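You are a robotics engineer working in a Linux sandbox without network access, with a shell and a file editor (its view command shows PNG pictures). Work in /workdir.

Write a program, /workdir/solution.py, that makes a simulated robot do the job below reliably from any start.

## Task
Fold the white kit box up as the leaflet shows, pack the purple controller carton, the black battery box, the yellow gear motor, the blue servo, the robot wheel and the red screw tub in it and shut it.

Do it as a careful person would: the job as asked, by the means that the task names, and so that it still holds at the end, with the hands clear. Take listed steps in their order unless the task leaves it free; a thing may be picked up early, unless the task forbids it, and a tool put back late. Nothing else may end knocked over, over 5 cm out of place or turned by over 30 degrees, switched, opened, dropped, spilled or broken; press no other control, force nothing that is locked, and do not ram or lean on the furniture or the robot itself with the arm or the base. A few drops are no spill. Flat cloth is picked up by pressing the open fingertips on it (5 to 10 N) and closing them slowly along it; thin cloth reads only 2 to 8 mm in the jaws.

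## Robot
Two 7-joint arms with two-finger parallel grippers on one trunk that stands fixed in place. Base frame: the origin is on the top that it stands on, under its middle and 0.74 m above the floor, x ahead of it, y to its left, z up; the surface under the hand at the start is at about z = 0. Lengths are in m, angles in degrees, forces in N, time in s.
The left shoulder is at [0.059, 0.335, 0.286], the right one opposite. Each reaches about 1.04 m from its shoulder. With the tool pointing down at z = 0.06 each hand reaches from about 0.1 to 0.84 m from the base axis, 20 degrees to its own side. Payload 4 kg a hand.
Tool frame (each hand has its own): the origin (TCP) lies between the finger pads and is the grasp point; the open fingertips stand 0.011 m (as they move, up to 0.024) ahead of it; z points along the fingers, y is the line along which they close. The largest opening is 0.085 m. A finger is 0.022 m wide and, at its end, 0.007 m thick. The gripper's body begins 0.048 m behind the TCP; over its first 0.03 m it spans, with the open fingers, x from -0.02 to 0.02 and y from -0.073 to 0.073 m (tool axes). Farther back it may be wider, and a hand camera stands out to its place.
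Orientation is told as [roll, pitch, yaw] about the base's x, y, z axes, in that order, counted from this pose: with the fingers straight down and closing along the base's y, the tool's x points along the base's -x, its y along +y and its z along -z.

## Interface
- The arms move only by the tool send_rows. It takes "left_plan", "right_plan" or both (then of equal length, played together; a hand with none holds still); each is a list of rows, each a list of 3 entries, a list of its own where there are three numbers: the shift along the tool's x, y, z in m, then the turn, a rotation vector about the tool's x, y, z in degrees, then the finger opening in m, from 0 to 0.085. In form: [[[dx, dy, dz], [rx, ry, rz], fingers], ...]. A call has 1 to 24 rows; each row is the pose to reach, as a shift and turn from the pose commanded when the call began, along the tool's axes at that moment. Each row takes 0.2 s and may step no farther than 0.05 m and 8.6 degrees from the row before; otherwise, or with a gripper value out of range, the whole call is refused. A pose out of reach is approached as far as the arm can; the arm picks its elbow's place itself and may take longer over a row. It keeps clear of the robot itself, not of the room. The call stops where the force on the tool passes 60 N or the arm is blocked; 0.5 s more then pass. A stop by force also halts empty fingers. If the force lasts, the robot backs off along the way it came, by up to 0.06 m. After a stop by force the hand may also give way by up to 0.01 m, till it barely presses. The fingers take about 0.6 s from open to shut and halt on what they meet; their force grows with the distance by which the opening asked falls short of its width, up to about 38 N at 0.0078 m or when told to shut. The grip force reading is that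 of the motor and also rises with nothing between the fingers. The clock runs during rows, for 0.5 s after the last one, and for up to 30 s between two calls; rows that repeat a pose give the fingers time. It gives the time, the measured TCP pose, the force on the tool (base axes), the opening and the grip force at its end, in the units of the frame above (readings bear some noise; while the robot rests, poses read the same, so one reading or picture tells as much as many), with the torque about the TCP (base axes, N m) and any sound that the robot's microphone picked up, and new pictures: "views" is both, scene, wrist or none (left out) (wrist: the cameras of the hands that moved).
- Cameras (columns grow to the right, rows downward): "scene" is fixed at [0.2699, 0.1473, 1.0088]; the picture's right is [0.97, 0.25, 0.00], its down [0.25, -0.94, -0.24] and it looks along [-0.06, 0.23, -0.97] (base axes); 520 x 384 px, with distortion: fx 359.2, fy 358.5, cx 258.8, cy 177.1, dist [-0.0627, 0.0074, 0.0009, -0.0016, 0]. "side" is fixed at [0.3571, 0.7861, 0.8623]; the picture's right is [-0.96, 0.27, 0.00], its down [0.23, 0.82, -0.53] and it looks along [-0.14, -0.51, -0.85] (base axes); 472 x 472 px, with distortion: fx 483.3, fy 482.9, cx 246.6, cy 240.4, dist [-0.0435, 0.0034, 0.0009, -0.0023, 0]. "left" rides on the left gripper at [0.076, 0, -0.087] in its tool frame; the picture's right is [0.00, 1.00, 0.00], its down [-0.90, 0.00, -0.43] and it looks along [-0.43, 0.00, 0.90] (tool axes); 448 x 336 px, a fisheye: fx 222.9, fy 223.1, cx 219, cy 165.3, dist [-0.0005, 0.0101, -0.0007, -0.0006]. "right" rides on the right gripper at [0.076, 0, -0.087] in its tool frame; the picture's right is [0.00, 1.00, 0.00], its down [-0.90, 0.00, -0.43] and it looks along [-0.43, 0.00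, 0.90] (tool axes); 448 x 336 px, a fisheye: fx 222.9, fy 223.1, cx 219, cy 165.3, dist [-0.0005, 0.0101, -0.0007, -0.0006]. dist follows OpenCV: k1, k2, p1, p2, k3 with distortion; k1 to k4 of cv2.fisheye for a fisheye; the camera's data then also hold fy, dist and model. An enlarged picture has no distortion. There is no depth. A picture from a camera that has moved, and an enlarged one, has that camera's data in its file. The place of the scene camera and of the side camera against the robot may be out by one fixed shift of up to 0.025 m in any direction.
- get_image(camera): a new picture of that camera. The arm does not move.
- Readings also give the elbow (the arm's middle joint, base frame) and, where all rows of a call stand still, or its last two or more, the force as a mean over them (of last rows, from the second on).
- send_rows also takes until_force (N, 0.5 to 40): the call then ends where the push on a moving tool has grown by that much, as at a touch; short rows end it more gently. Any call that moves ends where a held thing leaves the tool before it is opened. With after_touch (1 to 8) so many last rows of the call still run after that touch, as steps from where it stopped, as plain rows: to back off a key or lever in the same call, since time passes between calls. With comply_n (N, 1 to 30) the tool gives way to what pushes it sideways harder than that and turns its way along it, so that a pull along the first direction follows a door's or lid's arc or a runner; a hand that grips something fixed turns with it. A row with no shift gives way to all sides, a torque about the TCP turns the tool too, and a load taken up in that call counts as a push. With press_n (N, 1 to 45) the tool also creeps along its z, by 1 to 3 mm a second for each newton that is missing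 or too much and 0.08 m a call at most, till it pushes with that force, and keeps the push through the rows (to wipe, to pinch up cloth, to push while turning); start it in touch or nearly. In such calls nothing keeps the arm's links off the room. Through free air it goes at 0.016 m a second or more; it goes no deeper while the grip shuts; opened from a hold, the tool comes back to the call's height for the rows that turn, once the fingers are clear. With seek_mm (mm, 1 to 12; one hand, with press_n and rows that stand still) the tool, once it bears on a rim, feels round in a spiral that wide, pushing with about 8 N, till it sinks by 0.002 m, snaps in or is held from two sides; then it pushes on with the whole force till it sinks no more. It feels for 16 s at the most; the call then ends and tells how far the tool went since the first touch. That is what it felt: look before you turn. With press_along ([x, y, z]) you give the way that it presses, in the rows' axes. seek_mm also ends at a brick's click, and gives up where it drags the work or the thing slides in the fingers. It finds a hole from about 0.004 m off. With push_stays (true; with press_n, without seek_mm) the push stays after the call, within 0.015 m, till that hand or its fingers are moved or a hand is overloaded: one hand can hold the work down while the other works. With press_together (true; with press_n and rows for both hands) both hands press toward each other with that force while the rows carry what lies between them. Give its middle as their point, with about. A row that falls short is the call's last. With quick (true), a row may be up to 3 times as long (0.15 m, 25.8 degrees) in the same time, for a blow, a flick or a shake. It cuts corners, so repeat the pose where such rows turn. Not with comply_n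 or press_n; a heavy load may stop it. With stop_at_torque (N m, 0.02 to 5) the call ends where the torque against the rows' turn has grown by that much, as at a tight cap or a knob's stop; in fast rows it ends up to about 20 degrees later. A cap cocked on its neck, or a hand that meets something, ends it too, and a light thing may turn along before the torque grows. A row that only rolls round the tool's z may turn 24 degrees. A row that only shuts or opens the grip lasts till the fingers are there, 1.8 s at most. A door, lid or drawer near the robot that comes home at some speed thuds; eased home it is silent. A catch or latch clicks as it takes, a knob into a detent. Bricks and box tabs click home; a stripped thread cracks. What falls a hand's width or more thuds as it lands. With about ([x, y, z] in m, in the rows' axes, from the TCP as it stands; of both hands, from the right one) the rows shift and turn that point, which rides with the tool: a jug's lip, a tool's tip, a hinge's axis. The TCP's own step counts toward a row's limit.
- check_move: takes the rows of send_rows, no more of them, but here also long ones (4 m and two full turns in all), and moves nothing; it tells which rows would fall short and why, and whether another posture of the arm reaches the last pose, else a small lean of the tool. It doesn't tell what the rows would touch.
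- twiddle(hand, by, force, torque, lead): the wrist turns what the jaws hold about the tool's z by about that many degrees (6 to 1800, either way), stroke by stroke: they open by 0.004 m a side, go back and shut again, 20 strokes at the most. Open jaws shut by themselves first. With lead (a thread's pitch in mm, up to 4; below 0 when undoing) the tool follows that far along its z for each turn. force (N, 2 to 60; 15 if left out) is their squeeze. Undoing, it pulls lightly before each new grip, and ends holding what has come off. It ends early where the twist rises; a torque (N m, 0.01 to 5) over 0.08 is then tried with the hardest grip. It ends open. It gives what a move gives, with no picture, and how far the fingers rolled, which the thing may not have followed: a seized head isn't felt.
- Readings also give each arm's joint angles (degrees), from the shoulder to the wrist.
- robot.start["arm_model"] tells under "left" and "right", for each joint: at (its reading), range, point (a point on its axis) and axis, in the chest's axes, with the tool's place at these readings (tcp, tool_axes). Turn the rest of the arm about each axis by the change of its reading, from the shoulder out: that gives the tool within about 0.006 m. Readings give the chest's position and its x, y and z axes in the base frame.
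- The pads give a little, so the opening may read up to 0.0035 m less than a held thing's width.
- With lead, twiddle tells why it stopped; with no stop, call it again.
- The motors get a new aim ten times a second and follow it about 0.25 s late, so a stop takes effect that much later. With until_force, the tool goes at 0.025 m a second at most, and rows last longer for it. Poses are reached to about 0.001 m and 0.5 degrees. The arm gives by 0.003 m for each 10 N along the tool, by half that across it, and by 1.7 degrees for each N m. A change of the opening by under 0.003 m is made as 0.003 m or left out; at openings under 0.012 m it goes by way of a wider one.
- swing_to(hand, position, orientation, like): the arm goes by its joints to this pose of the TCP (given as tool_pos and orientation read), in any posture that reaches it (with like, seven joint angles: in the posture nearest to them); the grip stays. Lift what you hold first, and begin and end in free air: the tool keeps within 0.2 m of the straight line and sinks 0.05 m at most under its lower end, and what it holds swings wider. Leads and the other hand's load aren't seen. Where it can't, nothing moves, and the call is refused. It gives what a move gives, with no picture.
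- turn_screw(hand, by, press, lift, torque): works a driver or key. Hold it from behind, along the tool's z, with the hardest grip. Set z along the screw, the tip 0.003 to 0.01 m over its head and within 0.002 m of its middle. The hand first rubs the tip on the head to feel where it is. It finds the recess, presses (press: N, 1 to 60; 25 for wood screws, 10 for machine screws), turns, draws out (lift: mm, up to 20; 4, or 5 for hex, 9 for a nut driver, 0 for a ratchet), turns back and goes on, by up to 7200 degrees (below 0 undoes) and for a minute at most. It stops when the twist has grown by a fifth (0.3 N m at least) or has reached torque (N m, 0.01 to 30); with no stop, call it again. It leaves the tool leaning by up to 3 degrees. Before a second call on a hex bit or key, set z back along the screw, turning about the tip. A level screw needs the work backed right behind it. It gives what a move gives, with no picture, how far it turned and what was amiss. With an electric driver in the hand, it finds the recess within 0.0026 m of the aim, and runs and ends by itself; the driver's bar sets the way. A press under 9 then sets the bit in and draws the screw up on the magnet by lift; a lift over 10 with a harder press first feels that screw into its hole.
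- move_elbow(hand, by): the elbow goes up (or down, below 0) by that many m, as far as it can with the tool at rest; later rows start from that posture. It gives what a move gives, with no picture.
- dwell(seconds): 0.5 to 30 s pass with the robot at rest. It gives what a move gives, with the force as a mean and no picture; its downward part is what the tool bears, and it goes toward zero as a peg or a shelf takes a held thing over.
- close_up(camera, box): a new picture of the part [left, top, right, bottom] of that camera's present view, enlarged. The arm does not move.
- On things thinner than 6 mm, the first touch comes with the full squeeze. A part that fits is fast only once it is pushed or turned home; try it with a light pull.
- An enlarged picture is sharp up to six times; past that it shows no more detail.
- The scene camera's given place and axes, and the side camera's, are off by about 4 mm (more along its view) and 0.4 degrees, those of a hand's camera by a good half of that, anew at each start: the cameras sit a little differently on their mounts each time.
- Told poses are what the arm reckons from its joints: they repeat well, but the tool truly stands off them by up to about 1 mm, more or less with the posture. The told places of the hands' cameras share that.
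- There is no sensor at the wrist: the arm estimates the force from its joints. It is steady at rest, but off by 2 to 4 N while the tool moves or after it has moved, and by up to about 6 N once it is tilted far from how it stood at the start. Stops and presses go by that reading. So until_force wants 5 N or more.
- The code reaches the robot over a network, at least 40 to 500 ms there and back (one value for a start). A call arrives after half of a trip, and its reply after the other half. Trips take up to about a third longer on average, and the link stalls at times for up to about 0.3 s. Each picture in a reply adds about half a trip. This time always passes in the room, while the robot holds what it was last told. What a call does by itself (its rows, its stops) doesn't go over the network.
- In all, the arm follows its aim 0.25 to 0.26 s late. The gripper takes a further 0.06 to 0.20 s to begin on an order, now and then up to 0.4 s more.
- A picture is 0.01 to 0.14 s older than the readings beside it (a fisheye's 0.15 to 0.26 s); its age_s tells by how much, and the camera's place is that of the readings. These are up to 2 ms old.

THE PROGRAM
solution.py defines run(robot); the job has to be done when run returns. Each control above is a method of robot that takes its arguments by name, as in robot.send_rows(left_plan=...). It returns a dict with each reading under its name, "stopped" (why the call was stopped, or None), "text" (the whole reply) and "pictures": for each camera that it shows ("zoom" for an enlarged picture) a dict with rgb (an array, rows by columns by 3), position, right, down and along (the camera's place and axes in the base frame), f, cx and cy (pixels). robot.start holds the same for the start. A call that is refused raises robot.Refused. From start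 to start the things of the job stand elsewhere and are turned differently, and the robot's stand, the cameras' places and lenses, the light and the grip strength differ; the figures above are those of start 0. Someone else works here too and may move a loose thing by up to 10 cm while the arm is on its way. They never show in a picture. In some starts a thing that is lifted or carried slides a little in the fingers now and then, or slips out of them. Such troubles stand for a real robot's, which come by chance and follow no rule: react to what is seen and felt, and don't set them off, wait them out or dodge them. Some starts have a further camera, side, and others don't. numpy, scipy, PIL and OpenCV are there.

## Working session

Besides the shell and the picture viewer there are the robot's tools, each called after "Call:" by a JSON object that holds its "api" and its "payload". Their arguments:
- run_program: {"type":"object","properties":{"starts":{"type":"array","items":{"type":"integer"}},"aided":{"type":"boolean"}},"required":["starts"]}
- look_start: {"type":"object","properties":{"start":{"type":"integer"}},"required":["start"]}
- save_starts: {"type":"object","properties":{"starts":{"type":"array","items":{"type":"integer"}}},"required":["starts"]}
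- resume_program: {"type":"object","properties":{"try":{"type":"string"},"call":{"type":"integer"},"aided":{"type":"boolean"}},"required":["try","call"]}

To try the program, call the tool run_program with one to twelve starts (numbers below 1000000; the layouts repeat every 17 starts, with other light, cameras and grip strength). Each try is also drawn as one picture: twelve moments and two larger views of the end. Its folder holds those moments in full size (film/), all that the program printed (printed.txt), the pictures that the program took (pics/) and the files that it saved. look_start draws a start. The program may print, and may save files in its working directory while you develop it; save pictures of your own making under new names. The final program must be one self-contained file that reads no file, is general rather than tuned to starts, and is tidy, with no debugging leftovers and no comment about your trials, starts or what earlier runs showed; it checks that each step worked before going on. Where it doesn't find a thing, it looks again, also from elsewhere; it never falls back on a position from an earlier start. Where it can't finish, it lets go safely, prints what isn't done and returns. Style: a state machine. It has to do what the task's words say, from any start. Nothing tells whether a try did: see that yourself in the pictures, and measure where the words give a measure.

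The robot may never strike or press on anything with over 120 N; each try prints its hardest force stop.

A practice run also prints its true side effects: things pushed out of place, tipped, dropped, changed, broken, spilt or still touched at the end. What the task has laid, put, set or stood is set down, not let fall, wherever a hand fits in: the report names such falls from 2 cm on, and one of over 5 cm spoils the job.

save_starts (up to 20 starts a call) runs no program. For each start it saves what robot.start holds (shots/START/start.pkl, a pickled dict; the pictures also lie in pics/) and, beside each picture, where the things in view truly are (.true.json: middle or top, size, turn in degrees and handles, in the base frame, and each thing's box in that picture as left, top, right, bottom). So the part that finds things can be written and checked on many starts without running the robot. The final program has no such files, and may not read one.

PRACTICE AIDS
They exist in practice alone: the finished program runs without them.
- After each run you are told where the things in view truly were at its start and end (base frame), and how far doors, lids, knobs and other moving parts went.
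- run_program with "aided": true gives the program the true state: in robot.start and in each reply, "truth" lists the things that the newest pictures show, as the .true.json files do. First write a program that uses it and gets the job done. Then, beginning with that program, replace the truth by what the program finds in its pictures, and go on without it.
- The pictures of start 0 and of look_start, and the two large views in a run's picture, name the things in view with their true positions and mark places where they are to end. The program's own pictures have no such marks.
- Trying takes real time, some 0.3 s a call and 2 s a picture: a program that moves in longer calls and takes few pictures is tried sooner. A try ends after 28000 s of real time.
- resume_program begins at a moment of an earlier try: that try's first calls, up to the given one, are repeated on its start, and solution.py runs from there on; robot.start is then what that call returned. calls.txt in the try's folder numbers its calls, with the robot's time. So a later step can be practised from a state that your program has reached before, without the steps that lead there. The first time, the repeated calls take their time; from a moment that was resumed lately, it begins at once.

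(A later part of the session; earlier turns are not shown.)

```bash
cd /workdir && cat src/50_job.py
```

```text
# ---------------------------------------------------------------- the state machine

MOST_TRIES, MOST_SLIDES, MOST_TROUBLES = 5, 7, 14
CLEAR_VOTE, FOLDED_EAR_WIDTH, LEAST_GRIP = 120, 0.0052, 0.009

# A thing in a hand: the tool's lean, the thing's measures as it is held, and where it was taken.
Grip = collections.namedtuple("Grip", "hand lean kind origin")


def apart(a, b, points):
    return np.linalg.norm(a(points) - b(points), axis=-1).max()


def item_block(name, frame):
    kind = KINDS[name]
    half = vec(kind.length, kind.width, 0) * (0.44 if kind.round else 0.5)
    return Block(frame, -half, half + Z * (kind.height + TRAY_FLOOR))


class Job:
    """Each state is a method that does its part and returns the next state."""

    def __init__(self, robot):
        self.robot, self.planner = robot, Planner(robot.start)
        self.hands = Hands(robot, self.planner)
        self.eyes, self.placer = Eyes(robot, self.hands), Placer(self.planner)
        self.todo, self.tries = list(itertools.chain(*STAGES)), collections.Counter()
        self.step = self.plan = self.held = self.last_place = self.unchecked = self.pinched = None
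        self.slides, self.troubles, self.sights = 0, 0, []

    def run(self):
        state = self.survey
        while state:
            try:
                state = state()
            except (Trouble, self.robot.Refused) as trouble:
                print(f"{self.step or 'looking round'}: {trouble}")
                self.troubles += 1
                state = self.recover if self.troubles < MOST_TROUBLES else self.give_up if state != self.give_up else None
        print("Not done: " + ", ".join(self.todo) if self.todo else "The box is folded, packed and shut.")

    # ---- what the states share

    @property
    def box(self):
        return self.eyes.tracker.box

    @property
    def folds(self):
        return self.eyes.tracker.folds

    def stages(self):
        return [names for names in ([name for name in stage if name in self.todo] for stage in STAGES) if names]

    def bring(self, choices, frame):
        self.hands.bring(choices, frame, standing_blocks(self.box, self.folds))

    def touched(self, shift):
        self.eyes.tracker.loosen(shift, 2.0)
        self.sights = []

    def go_and_see(self, target, distance, hands=HANDS):
        """Take a hand's camera to a new view of a place; gives the pictures, those of the fixed cameras too."""
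        choices = []
        for hand in hands:
            blockers = np.r_[POLE_SPHERES, BASE_SPHERES, np.c_[self.hands.spheres(OTHER[hand])[0], ARM_RADII]]
            earlier = [axes for other, axes in self.sights if other == hand or len(hands) > 1]
            options = viewpoints(target, distance, self.hands.aim[hand].width, earlier, blockers)
            options.avoiding(standing_blocks(self.box, self.folds), allowance=-0.02)
            choices.append(self.planner.alone(options, Frame(), self.hands.joints(), (hand,)))
        choice = max(filter(None, choices), key=lambda c: merit(c.room, c.price), default=None)
        if not choice:
            return self.eyes.look(*hands, *self.eyes.fixed)
        self.sights.append((choice.hand, choice.stroke.axes[0]))
        self.bring([choice], Frame())
        return self.eyes.look(choice.hand, *self.eyes.fixed)

    def see_box(self, *hands):
        """Make sure of the box's place, from where the hands are or else from better places."""
        verdict = self.eyes.follow_box(self.eyes.look(*hands, *self.eyes.fixed[:1]))
        for attempt in range(4):
            if verdict != "lost" and self.eyes.tracker.doubt() < 0.0022:
                return attempt == 0
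            verdict = self.eyes.follow_box(self.go_and_see(self.box.origin, 0.4), reach=0.16 + 0.2 * attempt)
        if verdict == "lost":
            raise Trouble("the box is not to be found")
        return False

    def still_there(self, planned, *hands):
        """A last look with the hands in place; true if the plan holds."""
        return self.see_box(*hands) and apart(planned, self.box, FLOOR_CORNERS) < 0.008

    def learn_room(self, views):
        self.planner.things = self.eyes.obstacles(views)
        self.placer.table, self.placer.tray = self.eyes.table, self.eyes.tray

    # ---- the states

    def survey(self):
        """Find everything, and let each hand's camera see the blank from two sides, which shows how it is mounted."""
        eyes = self.eyes
        views = eyes.look(*eyes.fixed, *HANDS)
        for _ in range(2):
            eyes.find_all(views)
            self.learn_room(views)
            left, right = (self.go_and_see(self.box(Y * 0.06), 0.42, (hand,)) for hand in HANDS)
            views += left[:1] + right
        if eyes.follow_box(left[:1] + right, reach=0.3) != "seen":
            raise Trouble("the blank is not to be found")
        along = eyes.table.frame.axes[:, 0] * np.sign((self.box.origin - eyes.tray.origin) @ eyes.table.frame.axes[:, 0])
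        views += self.go_and_see(eyes.table.frame.origin + along * (eyes.table.half[0] - 0.25), 0.5)
        self.learn_room(views)
        return self.choose

    def choose(self):
        """Take the roomiest step of those that are due, or make room."""
        if self.held:
            return self.stow
        if not self.todo:
            return None
        due = self.stages()[0]
        self.step = due[0]
        if any(self.tries[name] >= MOST_TRIES for name in due) or self.slides > MOST_SLIDES:
            return self.give_up
        if self.step in KINDS and self.unseen():
            return self.seek
        for name in set(due) & set(KINDS):
            self.placer.pickers[name] = [hand for hand in HANDS if self.pick_plan(name, hand, GRIP_LEANS)]
        plans = {name: self.placer.plan(Step(name, self.folds), self.box, self.hands.joints()) for name in due}
        plans = {name: plan for name, plan in plans.items() if plan and plan[0] > GOOD_MERIT - 0.006 * self.slides}
        if not plans:
            return self.slide
        self.step = max(plans, key=lambda name: plans[name][0])
        self.plan = plans[self.step]
        return self.fetch if self.step in KINDS else self.fold

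    def slide(self):
        """Move the box over the table: by a standing wall, or while it is flat with a pressing fingertip."""
        self.slides += 1
        planned = self.box
        move = self.placer.move(planned, self.folds, self.stages(), self.hands.joints())
        if not move:
            return self.choose
        frames, choice = move
        if apart(frames[-1], self.placer.goal, FLOOR_CORNERS) > 0.01:
            self.slides -= 0.7
        hand, stroke = choice.hand, choice.stroke
        self.bring([choice], planned)
        if not self.still_there(planned, hand):
            return self.choose
        way = stroke.placed(self.box).poses()
        self.touched(0.004)
        if "wall" in stroke.note:
            self.hands.follow({hand: way[1:] + way[-1:] * 2})
            for frame in (frames[1:][i:i + 12] for i in range(0, len(frames) - 1, 12)):
                self.hands.follow({hand: [stroke.placed(f).poses()[-1]._replace(pace=0.015) for f in frame]})
                self.eyes.tracker.put_box(frame[-1], 0.004)
            self.hands.follow({hand: stroke.placed(frames[-1]).poses()[-2::-1]})
        else:
            self.drag(hand, way, frames[-1].origin)
        self.see_box(hand)
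        return self.choose

    def drag(self, hand, way, goal):
        """The fingertip slips on the card, so look how far the card has followed and go on."""
        pressing, left = way[-1], DRAG_SLIP * np.linalg.norm(goal - self.box.origin)
        self.hands.follow({hand: way[1:]})
        for _ in range(3):
            rest = goal - self.box.origin
            length = min(np.linalg.norm(rest), left)
            if length < 0.004:
                break
            pressing, left = pressing._replace(position=pressing.position + unit(rest) * length), left - length
            self.hands.follow({hand: [pressing]})
            self.eyes.tracker.put_box(Frame(self.box.origin + unit(rest) * length / DRAG_SLIP, self.box.axes), 0.008)
            self.eyes.follow_box(self.eyes.look(hand, *self.eyes.fixed))
        self.hands.follow({hand: [pressing._replace(position=pressing.position + Z * HOVER, load=0.0, pace=0.02)]})

    def fold(self):
        """One hand presses the card down, where the step needs that, and the other makes the stroke."""
        planned, (_, worker, holder) = self.box, self.plan
        choices = [choice for choice in (worker, holder) if choice]
        self.bring(choices, planned)
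        if not self.still_there(planned, *(choice.hand for choice in choices)):
            self.tries[self.step] += 0.5
            return self.choose
        self.tries[self.step] += 1
        if holder:
            press = holder.stroke.placed(self.box).poses()
            self.hands.follow({holder.hand: press[1:4]})
            self.touched(0.0007)
            self.eyes.follow_box(self.eyes.look(worker.hand), reach=0.02)
        way, pause = worker.stroke.placed(self.box).poses(), worker.stroke.note.get("pause", 0)
        self.unchecked, self.pinched = self.step, None
        self.hands.follow({worker.hand: way[:pause]})
        self.pinched = self.hands.width(worker.hand)
        if self.step in ("inner wall", "lid"):
            return self.shut if self.step == "lid" else self.seat
        self.hands.follow({worker.hand: way[pause:]})
        if holder:
            self.hands.follow({holder.hand: press[-2::-1]})
        return self.check

    def seat(self):
        """While the jaws hold the two walls together, the other hand presses on their top; it stays till the jaws are out."""
        _, worker, holder = self.plan
        way, press = worker.stroke.placed(self.box).poses(worker.stroke.note["pause"]), holder.stroke.placed(self.box).poses(4)
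        for hand, poses in ((holder.hand, press[:-2]), (worker.hand, way[:-1]), (holder.hand, press[-2:-1]),
                            (worker.hand, way[-1:]), (holder.hand, press[-1:])):
            self.hands.follow({hand: poses})
        return self.check

    def shut(self):
        """With the lid upright, see how far the box has slid: go on from there, or let the lid back."""
        planned, worker = self.box, self.plan[1]
        pause = worker.stroke.note["pause"]
        self.touched(0.006)
        self.eyes.expect(HALF_SHUT)
        verdict = self.eyes.follow_box(self.eyes.look(*HANDS, *self.eyes.fixed), HALF_SHUT, 0.1)
        box = self.box if verdict == "seen" and self.eyes.tracker.doubt() < 0.004 else planned
        if verdict == "lost" or apart(planned, self.box, FLOOR_CORNERS) > 0.035:
            self.hands.follow({worker.hand: worker.stroke.placed(planned).poses()[pause - 1::-1]})
        else:
            self.hands.follow({worker.hand: worker.stroke.placed(box).poses(pause)})
        return self.check

    def check(self):
        """See what the stroke has done to the creases."""
        name, eyes, possible = self.unchecked, self.eyes, outcomes(self.unchecked)
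        good = np.array([made(name, {**self.folds, **outcome}) for outcome in possible])
        felt = name in EARS and (self.pinched or 0) > FOLDED_EAR_WIDTH
        self.touched(0.003 if self.plan[2] else 0.008)
        eyes.expect(possible, 1 + 2 * CLEAR_VOTE * felt)
        for attempt in range(4):
            views = self.go_and_see(self.box(PANELS[name].crease * (0.5, 0.7, 0)), 0.36) if attempt else eyes.look(*HANDS, *eyes.fixed)
            verdict = eyes.follow_box(views, possible)
            lead = abs(eyes.votes[good].max() - eyes.votes[~good].max())
            exact = name in EARS + ("inner wall",) or eyes.tracker.doubt(name) < 2.5
            if verdict != "lost" and lead > CLEAR_VOTE and exact and eyes.tracker.doubt() < 0.0022:
                break
        self.unchecked, self.slides = None, 0
        if made(name, self.folds):
            self.todo.remove(name)
        else:
            self.hands.set_jaws(self.plan[1].hand, WIDEST)
        return self.choose

    def seek(self):
        """Look for the things that are still to be packed: where they should be, then all over the table."""
        eyes, table = self.eyes, self.eyes.table
        places = [(place, 0.3, 0.24) for place in (self.last_place, eyes.tray.origin, self.box.origin) if place is not None]
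        places += [(table.frame(X * share * table.half[0]), 0.45, 2.0) for share in (0, 0.6, -0.6)]
        for target, distance, reach in places:
            if self.unseen():
                views = self.go_and_see(target, distance)
                for name in self.unseen():
                    if eyes.find_item(name, views, target, reach) and self.packed(name):
                        self.todo.remove(name)
        self.tries.update(2 * self.unseen())
        return self.choose if set(self.todo) & set(KINDS) else self.count

    def unseen(self):
        return [name for name in KINDS if name in self.todo and name not in self.eyes.items]

    def pick_plan(self, name, hand, leans):
        places = {**self.eyes.items, **{other: self.box @ slot_of(KINDS[other]) for other in set(KINDS) - set(self.todo)}}
        obstacles = [item_block(other, frame) for other, frame in places.items() if other != name]
        item, options = self.eyes.items[name], pick_strokes(KINDS[name], leans)
        gap = clearance(obstacles + standing_blocks(self.box, self.folds), item(options.spheres), HAND_RADII).min(1)
        options.room = np.minimum(options.room, 2 * gap + 0.016)
        return self.planner.without("tray").alone(options, item, self.hands.joints(), (hand,))

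    def place_plan(self, grip, joints):
        options = place_strokes(grip.kind, (grip.lean,), slot_of(grip.kind))
        return self.planner.alone(options, self.box, {grip.hand: joints}, (grip.hand,))

    def fetch(self):
        """Take the next thing up."""
        name, eyes, hands, pairs = self.step, self.eyes, self.hands, []
        kind = KINDS[name]
        for hand, lean in itertools.product(self.placer.pickers[name], GRIP_LEANS):
            pick = self.pick_plan(name, hand, (lean,))
            place = pick and self.place_plan(Grip(hand, lean, kind, None), pick.joints[-1])
            if place:
                pairs.append((merit(min(pick.room, place.room), pick.price + place.price), pick))
        if not pairs:
            return self.slide
        pick, planned = max(pairs, key=lambda pair: pair[0])[1], eyes.items.pop(name)
        hand, self.last_place = pick.hand, planned.origin
        self.tries[name] += 0.5
        self.bring([pick], planned)
        if not eyes.find_item(name, eyes.look(hand), planned.origin, 0.14):
            return self.choose
        swivel = 0.0 if kind.round else wrap(eyes.items[name].yaw - planned.yaw, 180)
        item = Frame(eyes.items[name].origin, planned.axes @ turn(Z, swivel))
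        if apart(planned, item, np.r_[[X, -X]] * 0.05) > 0.02:
            return self.choose
        way = pick.stroke.placed(item).poses()
        del eyes.items[name]
        hands.follow({hand: way[:2]})
        if hands.feel_down(hand, way[2]) < 0.006:
            hands.follow({hand: way[3:]})
            hands.set_jaws(hand, 0.0)
            if LEAST_GRIP < hands.width(hand) < way[2].width - 0.002:
                self.held = Grip(hand, pick.stroke.note["lean"], kind._replace(width=hands.width(hand)), item)
                hands.shift(hand, Z * HOVER, 0.02)
                return self.stow
        hands.set_jaws(hand, way[0].width)
        hands.follow({hand: way[:1]})
        return self.choose

    def holding(self):
        """Whether the thing is still between the fingers; if not, it should lie about under them."""
        hand = self.held.hand
        self.last_place = self.hands.pose(hand).position * (1, 1, 0)
        if self.hands.width(hand) < LEAST_GRIP:
            self.held = None
        return bool(self.held)

    def set_down(self, way):
        """Lower the held thing till it stands and let it go; False, with it still held, if it met something high up."""
        hand, hands = self.held.hand, self.hands
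        hands.follow({hand: way[:2]})
        stands = hands.feel_down(hand, way[2]) < 0.028 and self.holding()
        if stands:
            self.held = None
            hands.set_jaws(hand, hands.width(hand) + 0.008)
        hands.follow({hand: [way[-1]._replace(width=hands.aim[hand].width)]})
        return stands

    def stow(self):
        """Set the held thing down in its place in the box, and see that it stands there."""
        name, planned, grip = self.step, self.box, self.held
        if not self.holding():
            return self.choose
        place = self.place_plan(grip, self.hands.joints()[grip.hand])
        if not place or self.tries[name] > MOST_TRIES:
            return self.put_back
        self.bring([place], planned)
        if not self.holding() or not self.still_there(planned, grip.hand):
            return self.choose
        done = self.set_down(place.stroke.placed(self.box).poses())
        self.touched(0.0007 if done else 0.004)
        if not done:
            self.tries[name] += 1
        elif self.eyes.find_item(name, self.eyes.look(grip.hand), self.last_place, 0.12) and self.packed(name):
            self.todo.remove(name)
            self.slides = 0
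        return self.choose if set(self.todo) & set(KINDS) else self.count

    def packed(self, name):
        """Whether a thing lies in the box, and either in its own place or where it is better left."""
        kind, item = KINDS[name], self.eyes.items[name]
        if (np.abs(self.box.local(item.origin)[:2]) > (HALF_X - 0.01, HALF_Y - 0.01)).any():
            return False
        askew = not kind.round and abs(wrap(item.yaw - self.box.yaw - 90, 180)) > 20
        placed = not askew and np.linalg.norm(item.origin - self.box((*kind.slot, 0))) < 0.01
        return placed or self.tries[name] > 1.5 or not any(self.pick_plan(name, hand, GRIP_LEANS) for hand in HANDS)

    def put_back(self):
        """Set the held thing down where it was taken."""
        grip = self.held
        options = place_strokes(grip.kind, (grip.lean,), Frame(Z * TRAY_FLOOR))
        choice = self.planner.without("tray").alone(options, grip.origin, self.hands.joints(), (grip.hand,))
        if choice:
            self.bring([choice], grip.origin)
        if not choice or not self.set_down(choice.stroke.placed(grip.origin).poses()) and self.held:
            raise Trouble("there is no place to set the thing down")
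        return self.choose

    def count(self):
        """See all six things in the box before it is shut."""
        missing = list(KINDS)
        for _ in range(3):
            views = self.go_and_see(self.box.origin, 0.3)
            self.eyes.follow_box(views)
            missing = [name for name in missing if not self.eyes.find_item(name, views[:1], self.box.origin, 0.11)]
            if not missing:
                break
        for name in missing:
            self.eyes.items.pop(name, None)
            self.tries[name] += 1
        self.todo += missing
        return self.choose

    def recover(self):
        """Let go of the card, lift the hands clear and see how things stand."""
        for hand in sorted(HANDS, key=lambda hand: self.hands.push(hand)[2], reverse=True):
            self.lift(hand)
        if not self.step:
            return self.survey
        if self.unchecked:
            return self.check
        self.touched(0.004)
        self.see_box(*HANDS)
        return self.choose

    def lift(self, hand):
        hands, aim = self.hands, self.hands.aim[hand]
        if aim.position[2] < HOVER + 0.02:
            if not (self.held and self.held.hand == hand) and hands.width(hand) > aim.width + 0.001:
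                hands.set_jaws(hand, min(hands.width(hand) + 0.016, WIDEST))
            hands.shift(hand, Z * (HOVER + 0.03 - aim.position[2]), EASY, may_stop=True)

    def give_up(self):
        for hand in HANDS:
            self.lift(hand)
        return None


def run(robot):
    Job(robot).run()
```

```bash
cd /workdir && cat src/40_motion.py dev.py
```

```text
# ---------------------------------------------------------------- moving the hands

MOST_ROWS, ROW_TURN, TOUCH_FORCE = 24, 8.0, 12


def between(a, b, share):
    twist = Rotation.from_matrix(a.axes.T @ b.axes).as_rotvec()
    return Pose(a.position + (b.position - a.position) * share, a.axes @ Rotation.from_rotvec(twist * share).as_matrix(),
                a.width + (b.width - a.width) * share, b.pace)


def rows_needed(a, b):
    twist = np.degrees(Rotation.from_matrix(a.axes.T @ b.axes).magnitude())
    way = np.linalg.norm(b.position - a.position) + abs(b.width - a.width) / 2
    return max(1, int(np.ceil(max(way / b.pace, twist / ROW_TURN) - 1e-6)))


class Hands:
    """Both arms: what they read, what they were last told, and how they get about."""

    def __init__(self, robot, planner):
        self.robot, self.planner = robot, planner
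        self.reading, self.aim, self.clicks = dict(robot.start), {}, 0
        for hand in HANDS:
            self.aim[hand] = self.pose(hand)

    def note(self, reply):
        self.reading.update(reply)
        self.clicks += str(reply.get("sound", "")).count("click")
        return reply

    def pose(self, hand):
        axes = Rotation.from_euler("xyz", self.reading[hand + "_orientation"], degrees=True).as_matrix() @ TOOL_DOWN
        return Pose(np.array(self.reading[hand + "_tool_pos"]), axes, np.clip(self.width(hand), 0, WIDEST))

    def width(self, hand):
        return self.reading[hand + "_width"]

    def force(self, hand):
        return np.array(self.reading[hand + "_wrist_force"])

    def joints(self):
        return {hand: np.radians(self.reading[hand + "_joint angles"]) for hand in HANDS}

    def spheres(self, hand):
        return self.planner.arms[hand].spheres(self.joints()[hand][None], self.pose(hand).width)

    def settle(self, hand):
        self.aim[hand] = self.pose(hand)._replace(width=self.aim[hand].width)

    def follow(self, ways, may_stop=False, **options):
        """Take the hands through their lists of poses together; True unless the robot stopped on the way."""
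        rows, last = [], {hand: self.aim[hand] for hand in ways}
        for goals in zip(*ways.values()):
            goals = {hand: self.loaded(hand, goal) for hand, goal in zip(ways, goals)}
            count = max(rows_needed(last[hand], goal) for hand, goal in goals.items())
            rows += [{hand: between(last[hand], goal, (i + 1) / count) for hand, goal in goals.items()}
                     for i in range(count)]
            last = goals
        while rows:
            batch = rows[:MOST_ROWS]
            plans = {hand + "_plan": [self.row(self.aim[hand], row[hand]) for row in batch] for hand in ways}
            reply = self.note(self.robot.send_rows(**plans, **options))
            self.aim.update(batch[-1])
            stop, short = reply["stopped"] or "", any("out of reach" in key for key in reply)
            if not stop and not short:
                rows = rows[MOST_ROWS:]
                continue
            for hand in ways:
                self.settle(hand)
            if may_stop and not short:
                return False
            if "left the tool" not in stop:
                raise Trouble(stop or "a pose is out of reach")
            rest = rows[int(re.search(r"row (\d+)", stop).group(1)):] or rows[-1:]
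            return self.follow({hand: [row[hand] for row in rest] for hand in ways}, **options)
        return True

    @staticmethod
    def row(origin, pose):
        shift = origin.axes.T @ (pose.position - origin.position)
        twist = Rotation.from_matrix(origin.axes.T @ pose.axes).as_rotvec(degrees=True)
        return [shift.round(5).tolist(), twist.round(3).tolist(), float(np.clip(pose.width, 0, WIDEST))]

    def shift(self, hand, by, pace=FAST, **options):
        aim = self.aim[hand]
        return self.follow({hand: [aim._replace(position=aim.position + by, pace=pace)]}, **options)

    def set_jaws(self, hand, width):
        if abs(width - self.aim[hand].width) > 0.002:
            self.follow({hand: [self.aim[hand]._replace(width=width, pace=FAST)]})

    def feel_down(self, hand, pose):
        """Go down to a pose unless something is in the way; gives the height that was left."""
        self.follow({hand: [pose]}, may_stop=True, until_force=TOUCH_FORCE)
        return self.aim[hand].position[2] - pose.position[2]

    def give(self, hand):
        return self.planner.arms[hand].give(self.joints()[hand])

    def push(self, hand):
        """The force that the hand puts on things, from how far it stays behind its aim."""
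        return np.linalg.solve(self.give(hand), self.aim[hand].position - self.pose(hand).position)

    def loaded(self, hand, pose):
        """The aim at which the hand bears straight down at a pose with its load."""
        return pose._replace(position=pose.position - pose.load * self.give(hand) @ Z, load=0.0) if pose.load else pose

    def swing(self, hand, joints, splits=2):
        """Swing to a posture; where the arm finds no way, take it in halves and at last by rows."""
        position, axes = (a[0] for a in self.planner.arms[hand].forward(joints[None])[:2])
        angles = Rotation.from_matrix(axes @ TOOL_DOWN).as_euler("xyz", degrees=True)
        try:
            reply = self.note(self.robot.swing_to(hand=hand, position=position.tolist(), orientation=angles.tolist(),
                                                  like=np.degrees(joints).round(2).tolist()))
        except self.robot.Refused:
            if not splits:
                self.follow({hand: [Pose(position, axes, self.aim[hand].width, 0.025)]})
                return
            self.swing(hand, (self.joints()[hand] + joints) / 2, splits - 1)
            self.swing(hand, joints, splits - 1)
            return
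        self.settle(hand)
        if reply["stopped"]:
            raise Trouble(reply["stopped"])

    def itinerary(self, goals, widths, obstacles, keep_off):
        """Swings, one arm at a time, that end in the goal postures with an idle arm clear of the work."""
        now, idle = self.joints(), [hand for hand in HANDS if hand not in goals]
        in_the_way = [hand for hand in idle if gap_between(self.spheres(hand), keep_off[OTHER[hand]], ARM_RADII) < 0.03]
        rests = {hand: self.planner.rests(hand, now, obstacles, np.r_[self.spheres(OTHER[hand]), keep_off[OTHER[hand]]])
                 for hand in HANDS}
        beginnings = [[]] + [[(hand, rests[hand][rank])] for rank in range(3) for hand in HANDS if rank < len(rests[hand])]
        beginnings += [[(hand, rests[hand][-1]) for hand in order] for order in (HANDS, HANDS[::-1]) if all(rests.values())]
        orders = [first + [(hand, goals[hand]) for hand in order] for first in beginnings for order in itertools.permutations(goals)
                  if set(in_the_way) <= set(dict(first)) and not (first and first[-1][0] == order[0] and len(goals) > 1)]
        for rounds in (0, 40, 400):
            for order in orders:
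                joints, swings = dict(now), []
                for hand, goal in order:
                    other = self.planner.arms[OTHER[hand]].spheres(joints[OTHER[hand]][None], widths[OTHER[hand]])
                    postures = Router(self.planner, hand, joints[hand], goal, widths[hand], obstacles, other).route(rounds)
                    if postures is None:
                        break
                    joints[hand] = goal
                    swings.append((hand, postures))
                else:
                    return swings
        raise Trouble("no free way for the arms")

    def bring(self, choices, frame, obstacles):
        """Take the hands to where their strokes begin."""
        starts = {choice.hand: choice.stroke.placed(frame).poses()[0] for choice in choices}
        goals = {c.hand: self.planner.arms[c.hand].refine(c.joints[0], *starts[c.hand][:2]) for c in choices}
        widths = {hand: max(self.pose(hand).width, starts.get(hand, self.aim[hand]).width) for hand in HANDS}
        keep_off = {**{hand: self.spheres(hand) for hand in HANDS}, **{choice.hand: choice.spheres for choice in choices}}
        for hand, postures in self.itinerary(goals, widths, obstacles, keep_off):
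            for joints in postures:
                if np.abs(joints - self.joints()[hand]).max() > 0.03:
                    self.swing(hand, joints)
        self.follow({hand: [pose._replace(pace=FAST)] for hand, pose in starts.items()})




# ======== dev only
import time as _time, traceback as _tb, pickle as _pk, io as _io, zlib as _zl, base64 as _b64
def print(*a):
    open('log.txt','a').write(' '.join(str(x) for x in a)+'\n')
log=print
np.set_printoptions(precision=4,suppress=True,linewidth=200); cv2.setNumThreads(1)
ALIAS={'left lid wing':'left wing','right lid wing':'right wing','lid flap':'tuck flap'}
ab=lambda k:''.join(w[0] for w in k.split())+k[-1]*(k=='lid')
SNAP=None
class _P(_pk.Pickler):
    def persistent_id(s,o): return o.__name__ if isinstance(o,type) and globals().get(o.__name__) is o else None
class _U(_pk.Unpickler):
    def persistent_load(s,n): return globals()[n]
def snap_of(j):
    e=j.eyes; rd={k:v for k,v in j.hands.reading.items() if k not in('pictures','text','truth')}
    d=dict(n=j.robot.n,reading=rd,aim=j.hands.aim,things=j.planner.things,T=j.robot.T,
           eyes={k:v for k,v in vars(e).items() if k not in('robot','hands') and not callable(v) or isinstance(v,Frame)},
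           job={k:v for k,v in vars(j).items() if k not in('robot','planner','hands','eyes','placer','plan') and not callable(v)})
    b=_io.BytesIO(); _P(b).dump(d); return _zl.compress(b.getvalue())
def load_snap(raw): return _U(_io.BytesIO(_zl.decompress(raw))).load()
def restore(spy,d):
    spy.start={**d['reading'],**spy.start,'pictures':dict.fromkeys(d['eyes']['fixed'])}; spy.n=d['n']; spy.T={**d['T'],**spy.T}
    j=Job(spy); vars(j.eyes).update(d['eyes']); vars(j).update(d['job']); j.hands.aim=d['aim']; j.planner.things=d['things']
    j.placer.table,j.placer.tray=j.eyes.table,j.eyes.tray
    return j
class Spy:
    def __init__(s,r): s.r=r; s.start=dict(r.start); s.Refused=r.Refused; s.T={}; s.fresh={}; s.n=0; s.np=0; s.take(r.start)
    def take(s,rep):
        got={ALIAS.get(t['name'].replace('white kit box ',''),t['name'].replace('white kit box ','')):t for t in rep.get('truth') or []}; s.T.update(got); s.fresh.update(got)
    def __getattr__(s,k):
        f=getattr(s.r,k)
        def g(**kw):
            try: rep=f(**kw)
            except s.Refused as e: s.n+=1; log('   refused',k,str(e)[:150]); raise
            s.n+=1
            if k=='get_image': s.np+=1; s.take(rep)
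            else: s.fresh={}
            if rep.get('stopped'): log('   stopped',k,rep['stopped'][:200])
            for key in rep:
                if 'sound' in key or 'heard' in key: log('   sound',rep[key])
            return rep
        return g
def box_err(j):
    r=j.robot; t=r.fresh.get('white kit box'); tr=j.eyes.tracker; out='box %d,%d,%d d%.1f'%(*(tr.box.origin[:2]*1000),tr.box.yaw,tr.doubt()*1000)
    if t: out+=' err %.1f,%.1f,%.1f'%(*((tr.box.origin[:2]-t['centre'][:2])@tr.box.axes[:2,:2]*1000),wrap(tr.box.yaw-t['yaw']))+(' TILT %s'%t['tilt'] if t['tilt']>1 else '')
    return out
def fold_err(j,only=None):
    f=j.eyes.tracker.folds; T=j.robot.fresh
    return ' '.join('%s=%d/%s'%(ab(k),round(f[k]),round(T[k]['now']) if k in T else '?') for k in f if (only and k in only) or (k in T and abs(f[k]-T[k]['now'])>6))
def truth(j,*names,cams=('scene',)):
    for c in cams: j.robot.get_image(camera=c)
    T=j.robot.fresh; t=T.get('white kit box'); b=j.box
    return ' '.join('%s=%s'%(ab(k),round(T[k]['now']) if k in T else '?') for k in names)+(' box %.1f,%.1f,%.1f t%s'%(*(b.local(t['centre'])[:2]*1000),wrap(t['yaw']-b.yaw),t['tilt']) if t else '')
def params(c):
    if not c: return ''
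    a=c.stroke.axes[0]; return '%s z%s x%s @%s'%(c.hand[0],a[:,2].round(1)[:2],a[:,0].round(1)[:2],(c.stroke.rows[-1 if c.stroke.rows[-1,5] else 2,:2]*1000).round().astype(int))
def instrument(j):
    last=[-1]; before={}
    def wrap_state(n):
        f=getattr(j,n)
        def g(*a,**k):
            t0=_time.process_time(); step=j.step
            if n=='choose' and last[0]!=j.robot.n: last[0]=j.robot.n; open('snap_%d.z'%j.robot.n,'wb').write(snap_of(j))
            if n not in('choose',): log('%s %s t=%d call=%d'%(n.upper(),j.step,j.hands.reading['time'],j.robot.n),
                'm%d %s | %s'%(j.plan[0]*1000,params(j.plan[1]),params(j.plan[2])) if n=='fold' else '')
            if n=='check': before.clear(); before.update(j.robot.T)
            r=f(*a,**k); dt=_time.process_time()-t0
            if n=='check':
                T=j.robot.T; own=outcomes(step)[-1]; b,c=before.get('white kit box'),T.get('white kit box')
                side=' '.join('%s:%d>%d'%(ab(k),before[k]['now'],T[k]['now']) for k in PANELS if k in T and k in before and k not in own and abs(T[k]['now']-before[k]['now'])>7)
                log('   ->','OK' if step not in j.todo else 'FAILED',fold_err(j,own),'pinch',j.pinched,'moved %d,%d'%(1000*np.hypot(*np.subtract(c['centre'],b['centre'])[:2]),wrap(c['yaw']-b['yaw'])) if b else '',side,
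                    'votes',(j.eyes.votes-j.eyes.votes.max()).round().astype(int))
            if dt>8: log('   cpu',n,round(dt))
            return r
        setattr(j,n,g)
    for n in 'survey choose slide fold seat shut check seek fetch stow put_back count recover give_up'.split(): wrap_state(n)
    fb=j.eyes.follow_box
    def follow_box(views,*a,**k):
        r=fb(views,*a,**k); log('    ',''.join(v.camera[:2] for v in views),r,box_err(j),fold_err(j)); return r
    j.eyes.follow_box=follow_box
    fi=j.eyes.find_item
    def find_item(name,views,*a,**k):
        r=fi(name,views,*a,**k); t=j.robot.fresh.get(name); f=j.eyes.items.get(name)
        if t and 'motor' in name: t={**t,'centre':Frame.on_table(*t['centre'][:2],t['yaw'])(-0.009*X).round(3)}
        log('     item',name.split()[-1],views[0].camera,r,'err %.1f,%.1f,%d'%(*((f.origin[:2]-t['centre'][:2])*1000),wrap(f.yaw-t['yaw'],180)*(not KINDS[name].round)) if r and t else f.origin[:2] if r else t and t['centre'],'TILT %s'%t['tilt'] if t and t['tilt']>3 else ''); return r
    j.eyes.find_item=find_item
    mv=j.placer.move
    def move(*a):
        r=mv(*a); log('     move',r and (r[1].hand,r[1].stroke.note,len(r[0]),r[0][-1].origin[:2].round(3),round(r[0][-1].yaw))); return r
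    j.placer.move=move
    RES=[]; up=j.eyes.tracker.__class__.update
    def update(self,judge):
        r=up(self,judge); t=j.robot.fresh.get('white kit box')
        if t: RES.append((self.box.origin[:2],self.box.yaw,t['centre'],t['yaw'],len(j.todo))); _pk.dump(RES,open('res.pkl','wb'))
        return r
    j.eyes.tracker.__class__.update=update
class Enough(BaseException): pass
def run(robot):
    try:
        j=restore(Spy(robot),load_snap(_b64.b64decode(SNAP))) if SNAP else Job(Spy(robot))
        instrument(j)
        if SNAP: j.survey=j.choose
        dev_hook(j); j.run()
        log('END t=%d'%j.hands.reading['time'])
    except Enough: log('ENOUGH')
    except Exception: log(_tb.format_exc())
def stop_before(j,*names):
    f=j.choose
    def choose():
        if j.todo and set(j.stages()[0])&set(names): raise Enough
        return f()
    j.choose=choose
def dev_hook(j): pass
def trace(j,names,skips={},cams=None):
    f=j.hands.follow
    def follow(ways,**k):
        (h,way),*more=ways.items()
        if more or len(way)<6 or not j.unchecked: return f(ways,**k)
        skip=skips.get(j.unchecked,0)
        if skip: f({h:way[:skip]},**k)
        for i,p in list(enumerate(way))[skip:]:
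            f({h:[p]},**k); q=j.hands.pose(h); tip=j.box.local(q.position+tip_ahead(q.width)*q.axes[:,2])
            log('  %2d tip %s w%.1f F%s'%(i,(tip*1000).round().astype(int),q.width*1000,(j.hands.push(h)@j.box.axes).round().astype(int)),truth(j,*names,cams=cams or (h,)))
        return True
    j.hands.follow=follow
```

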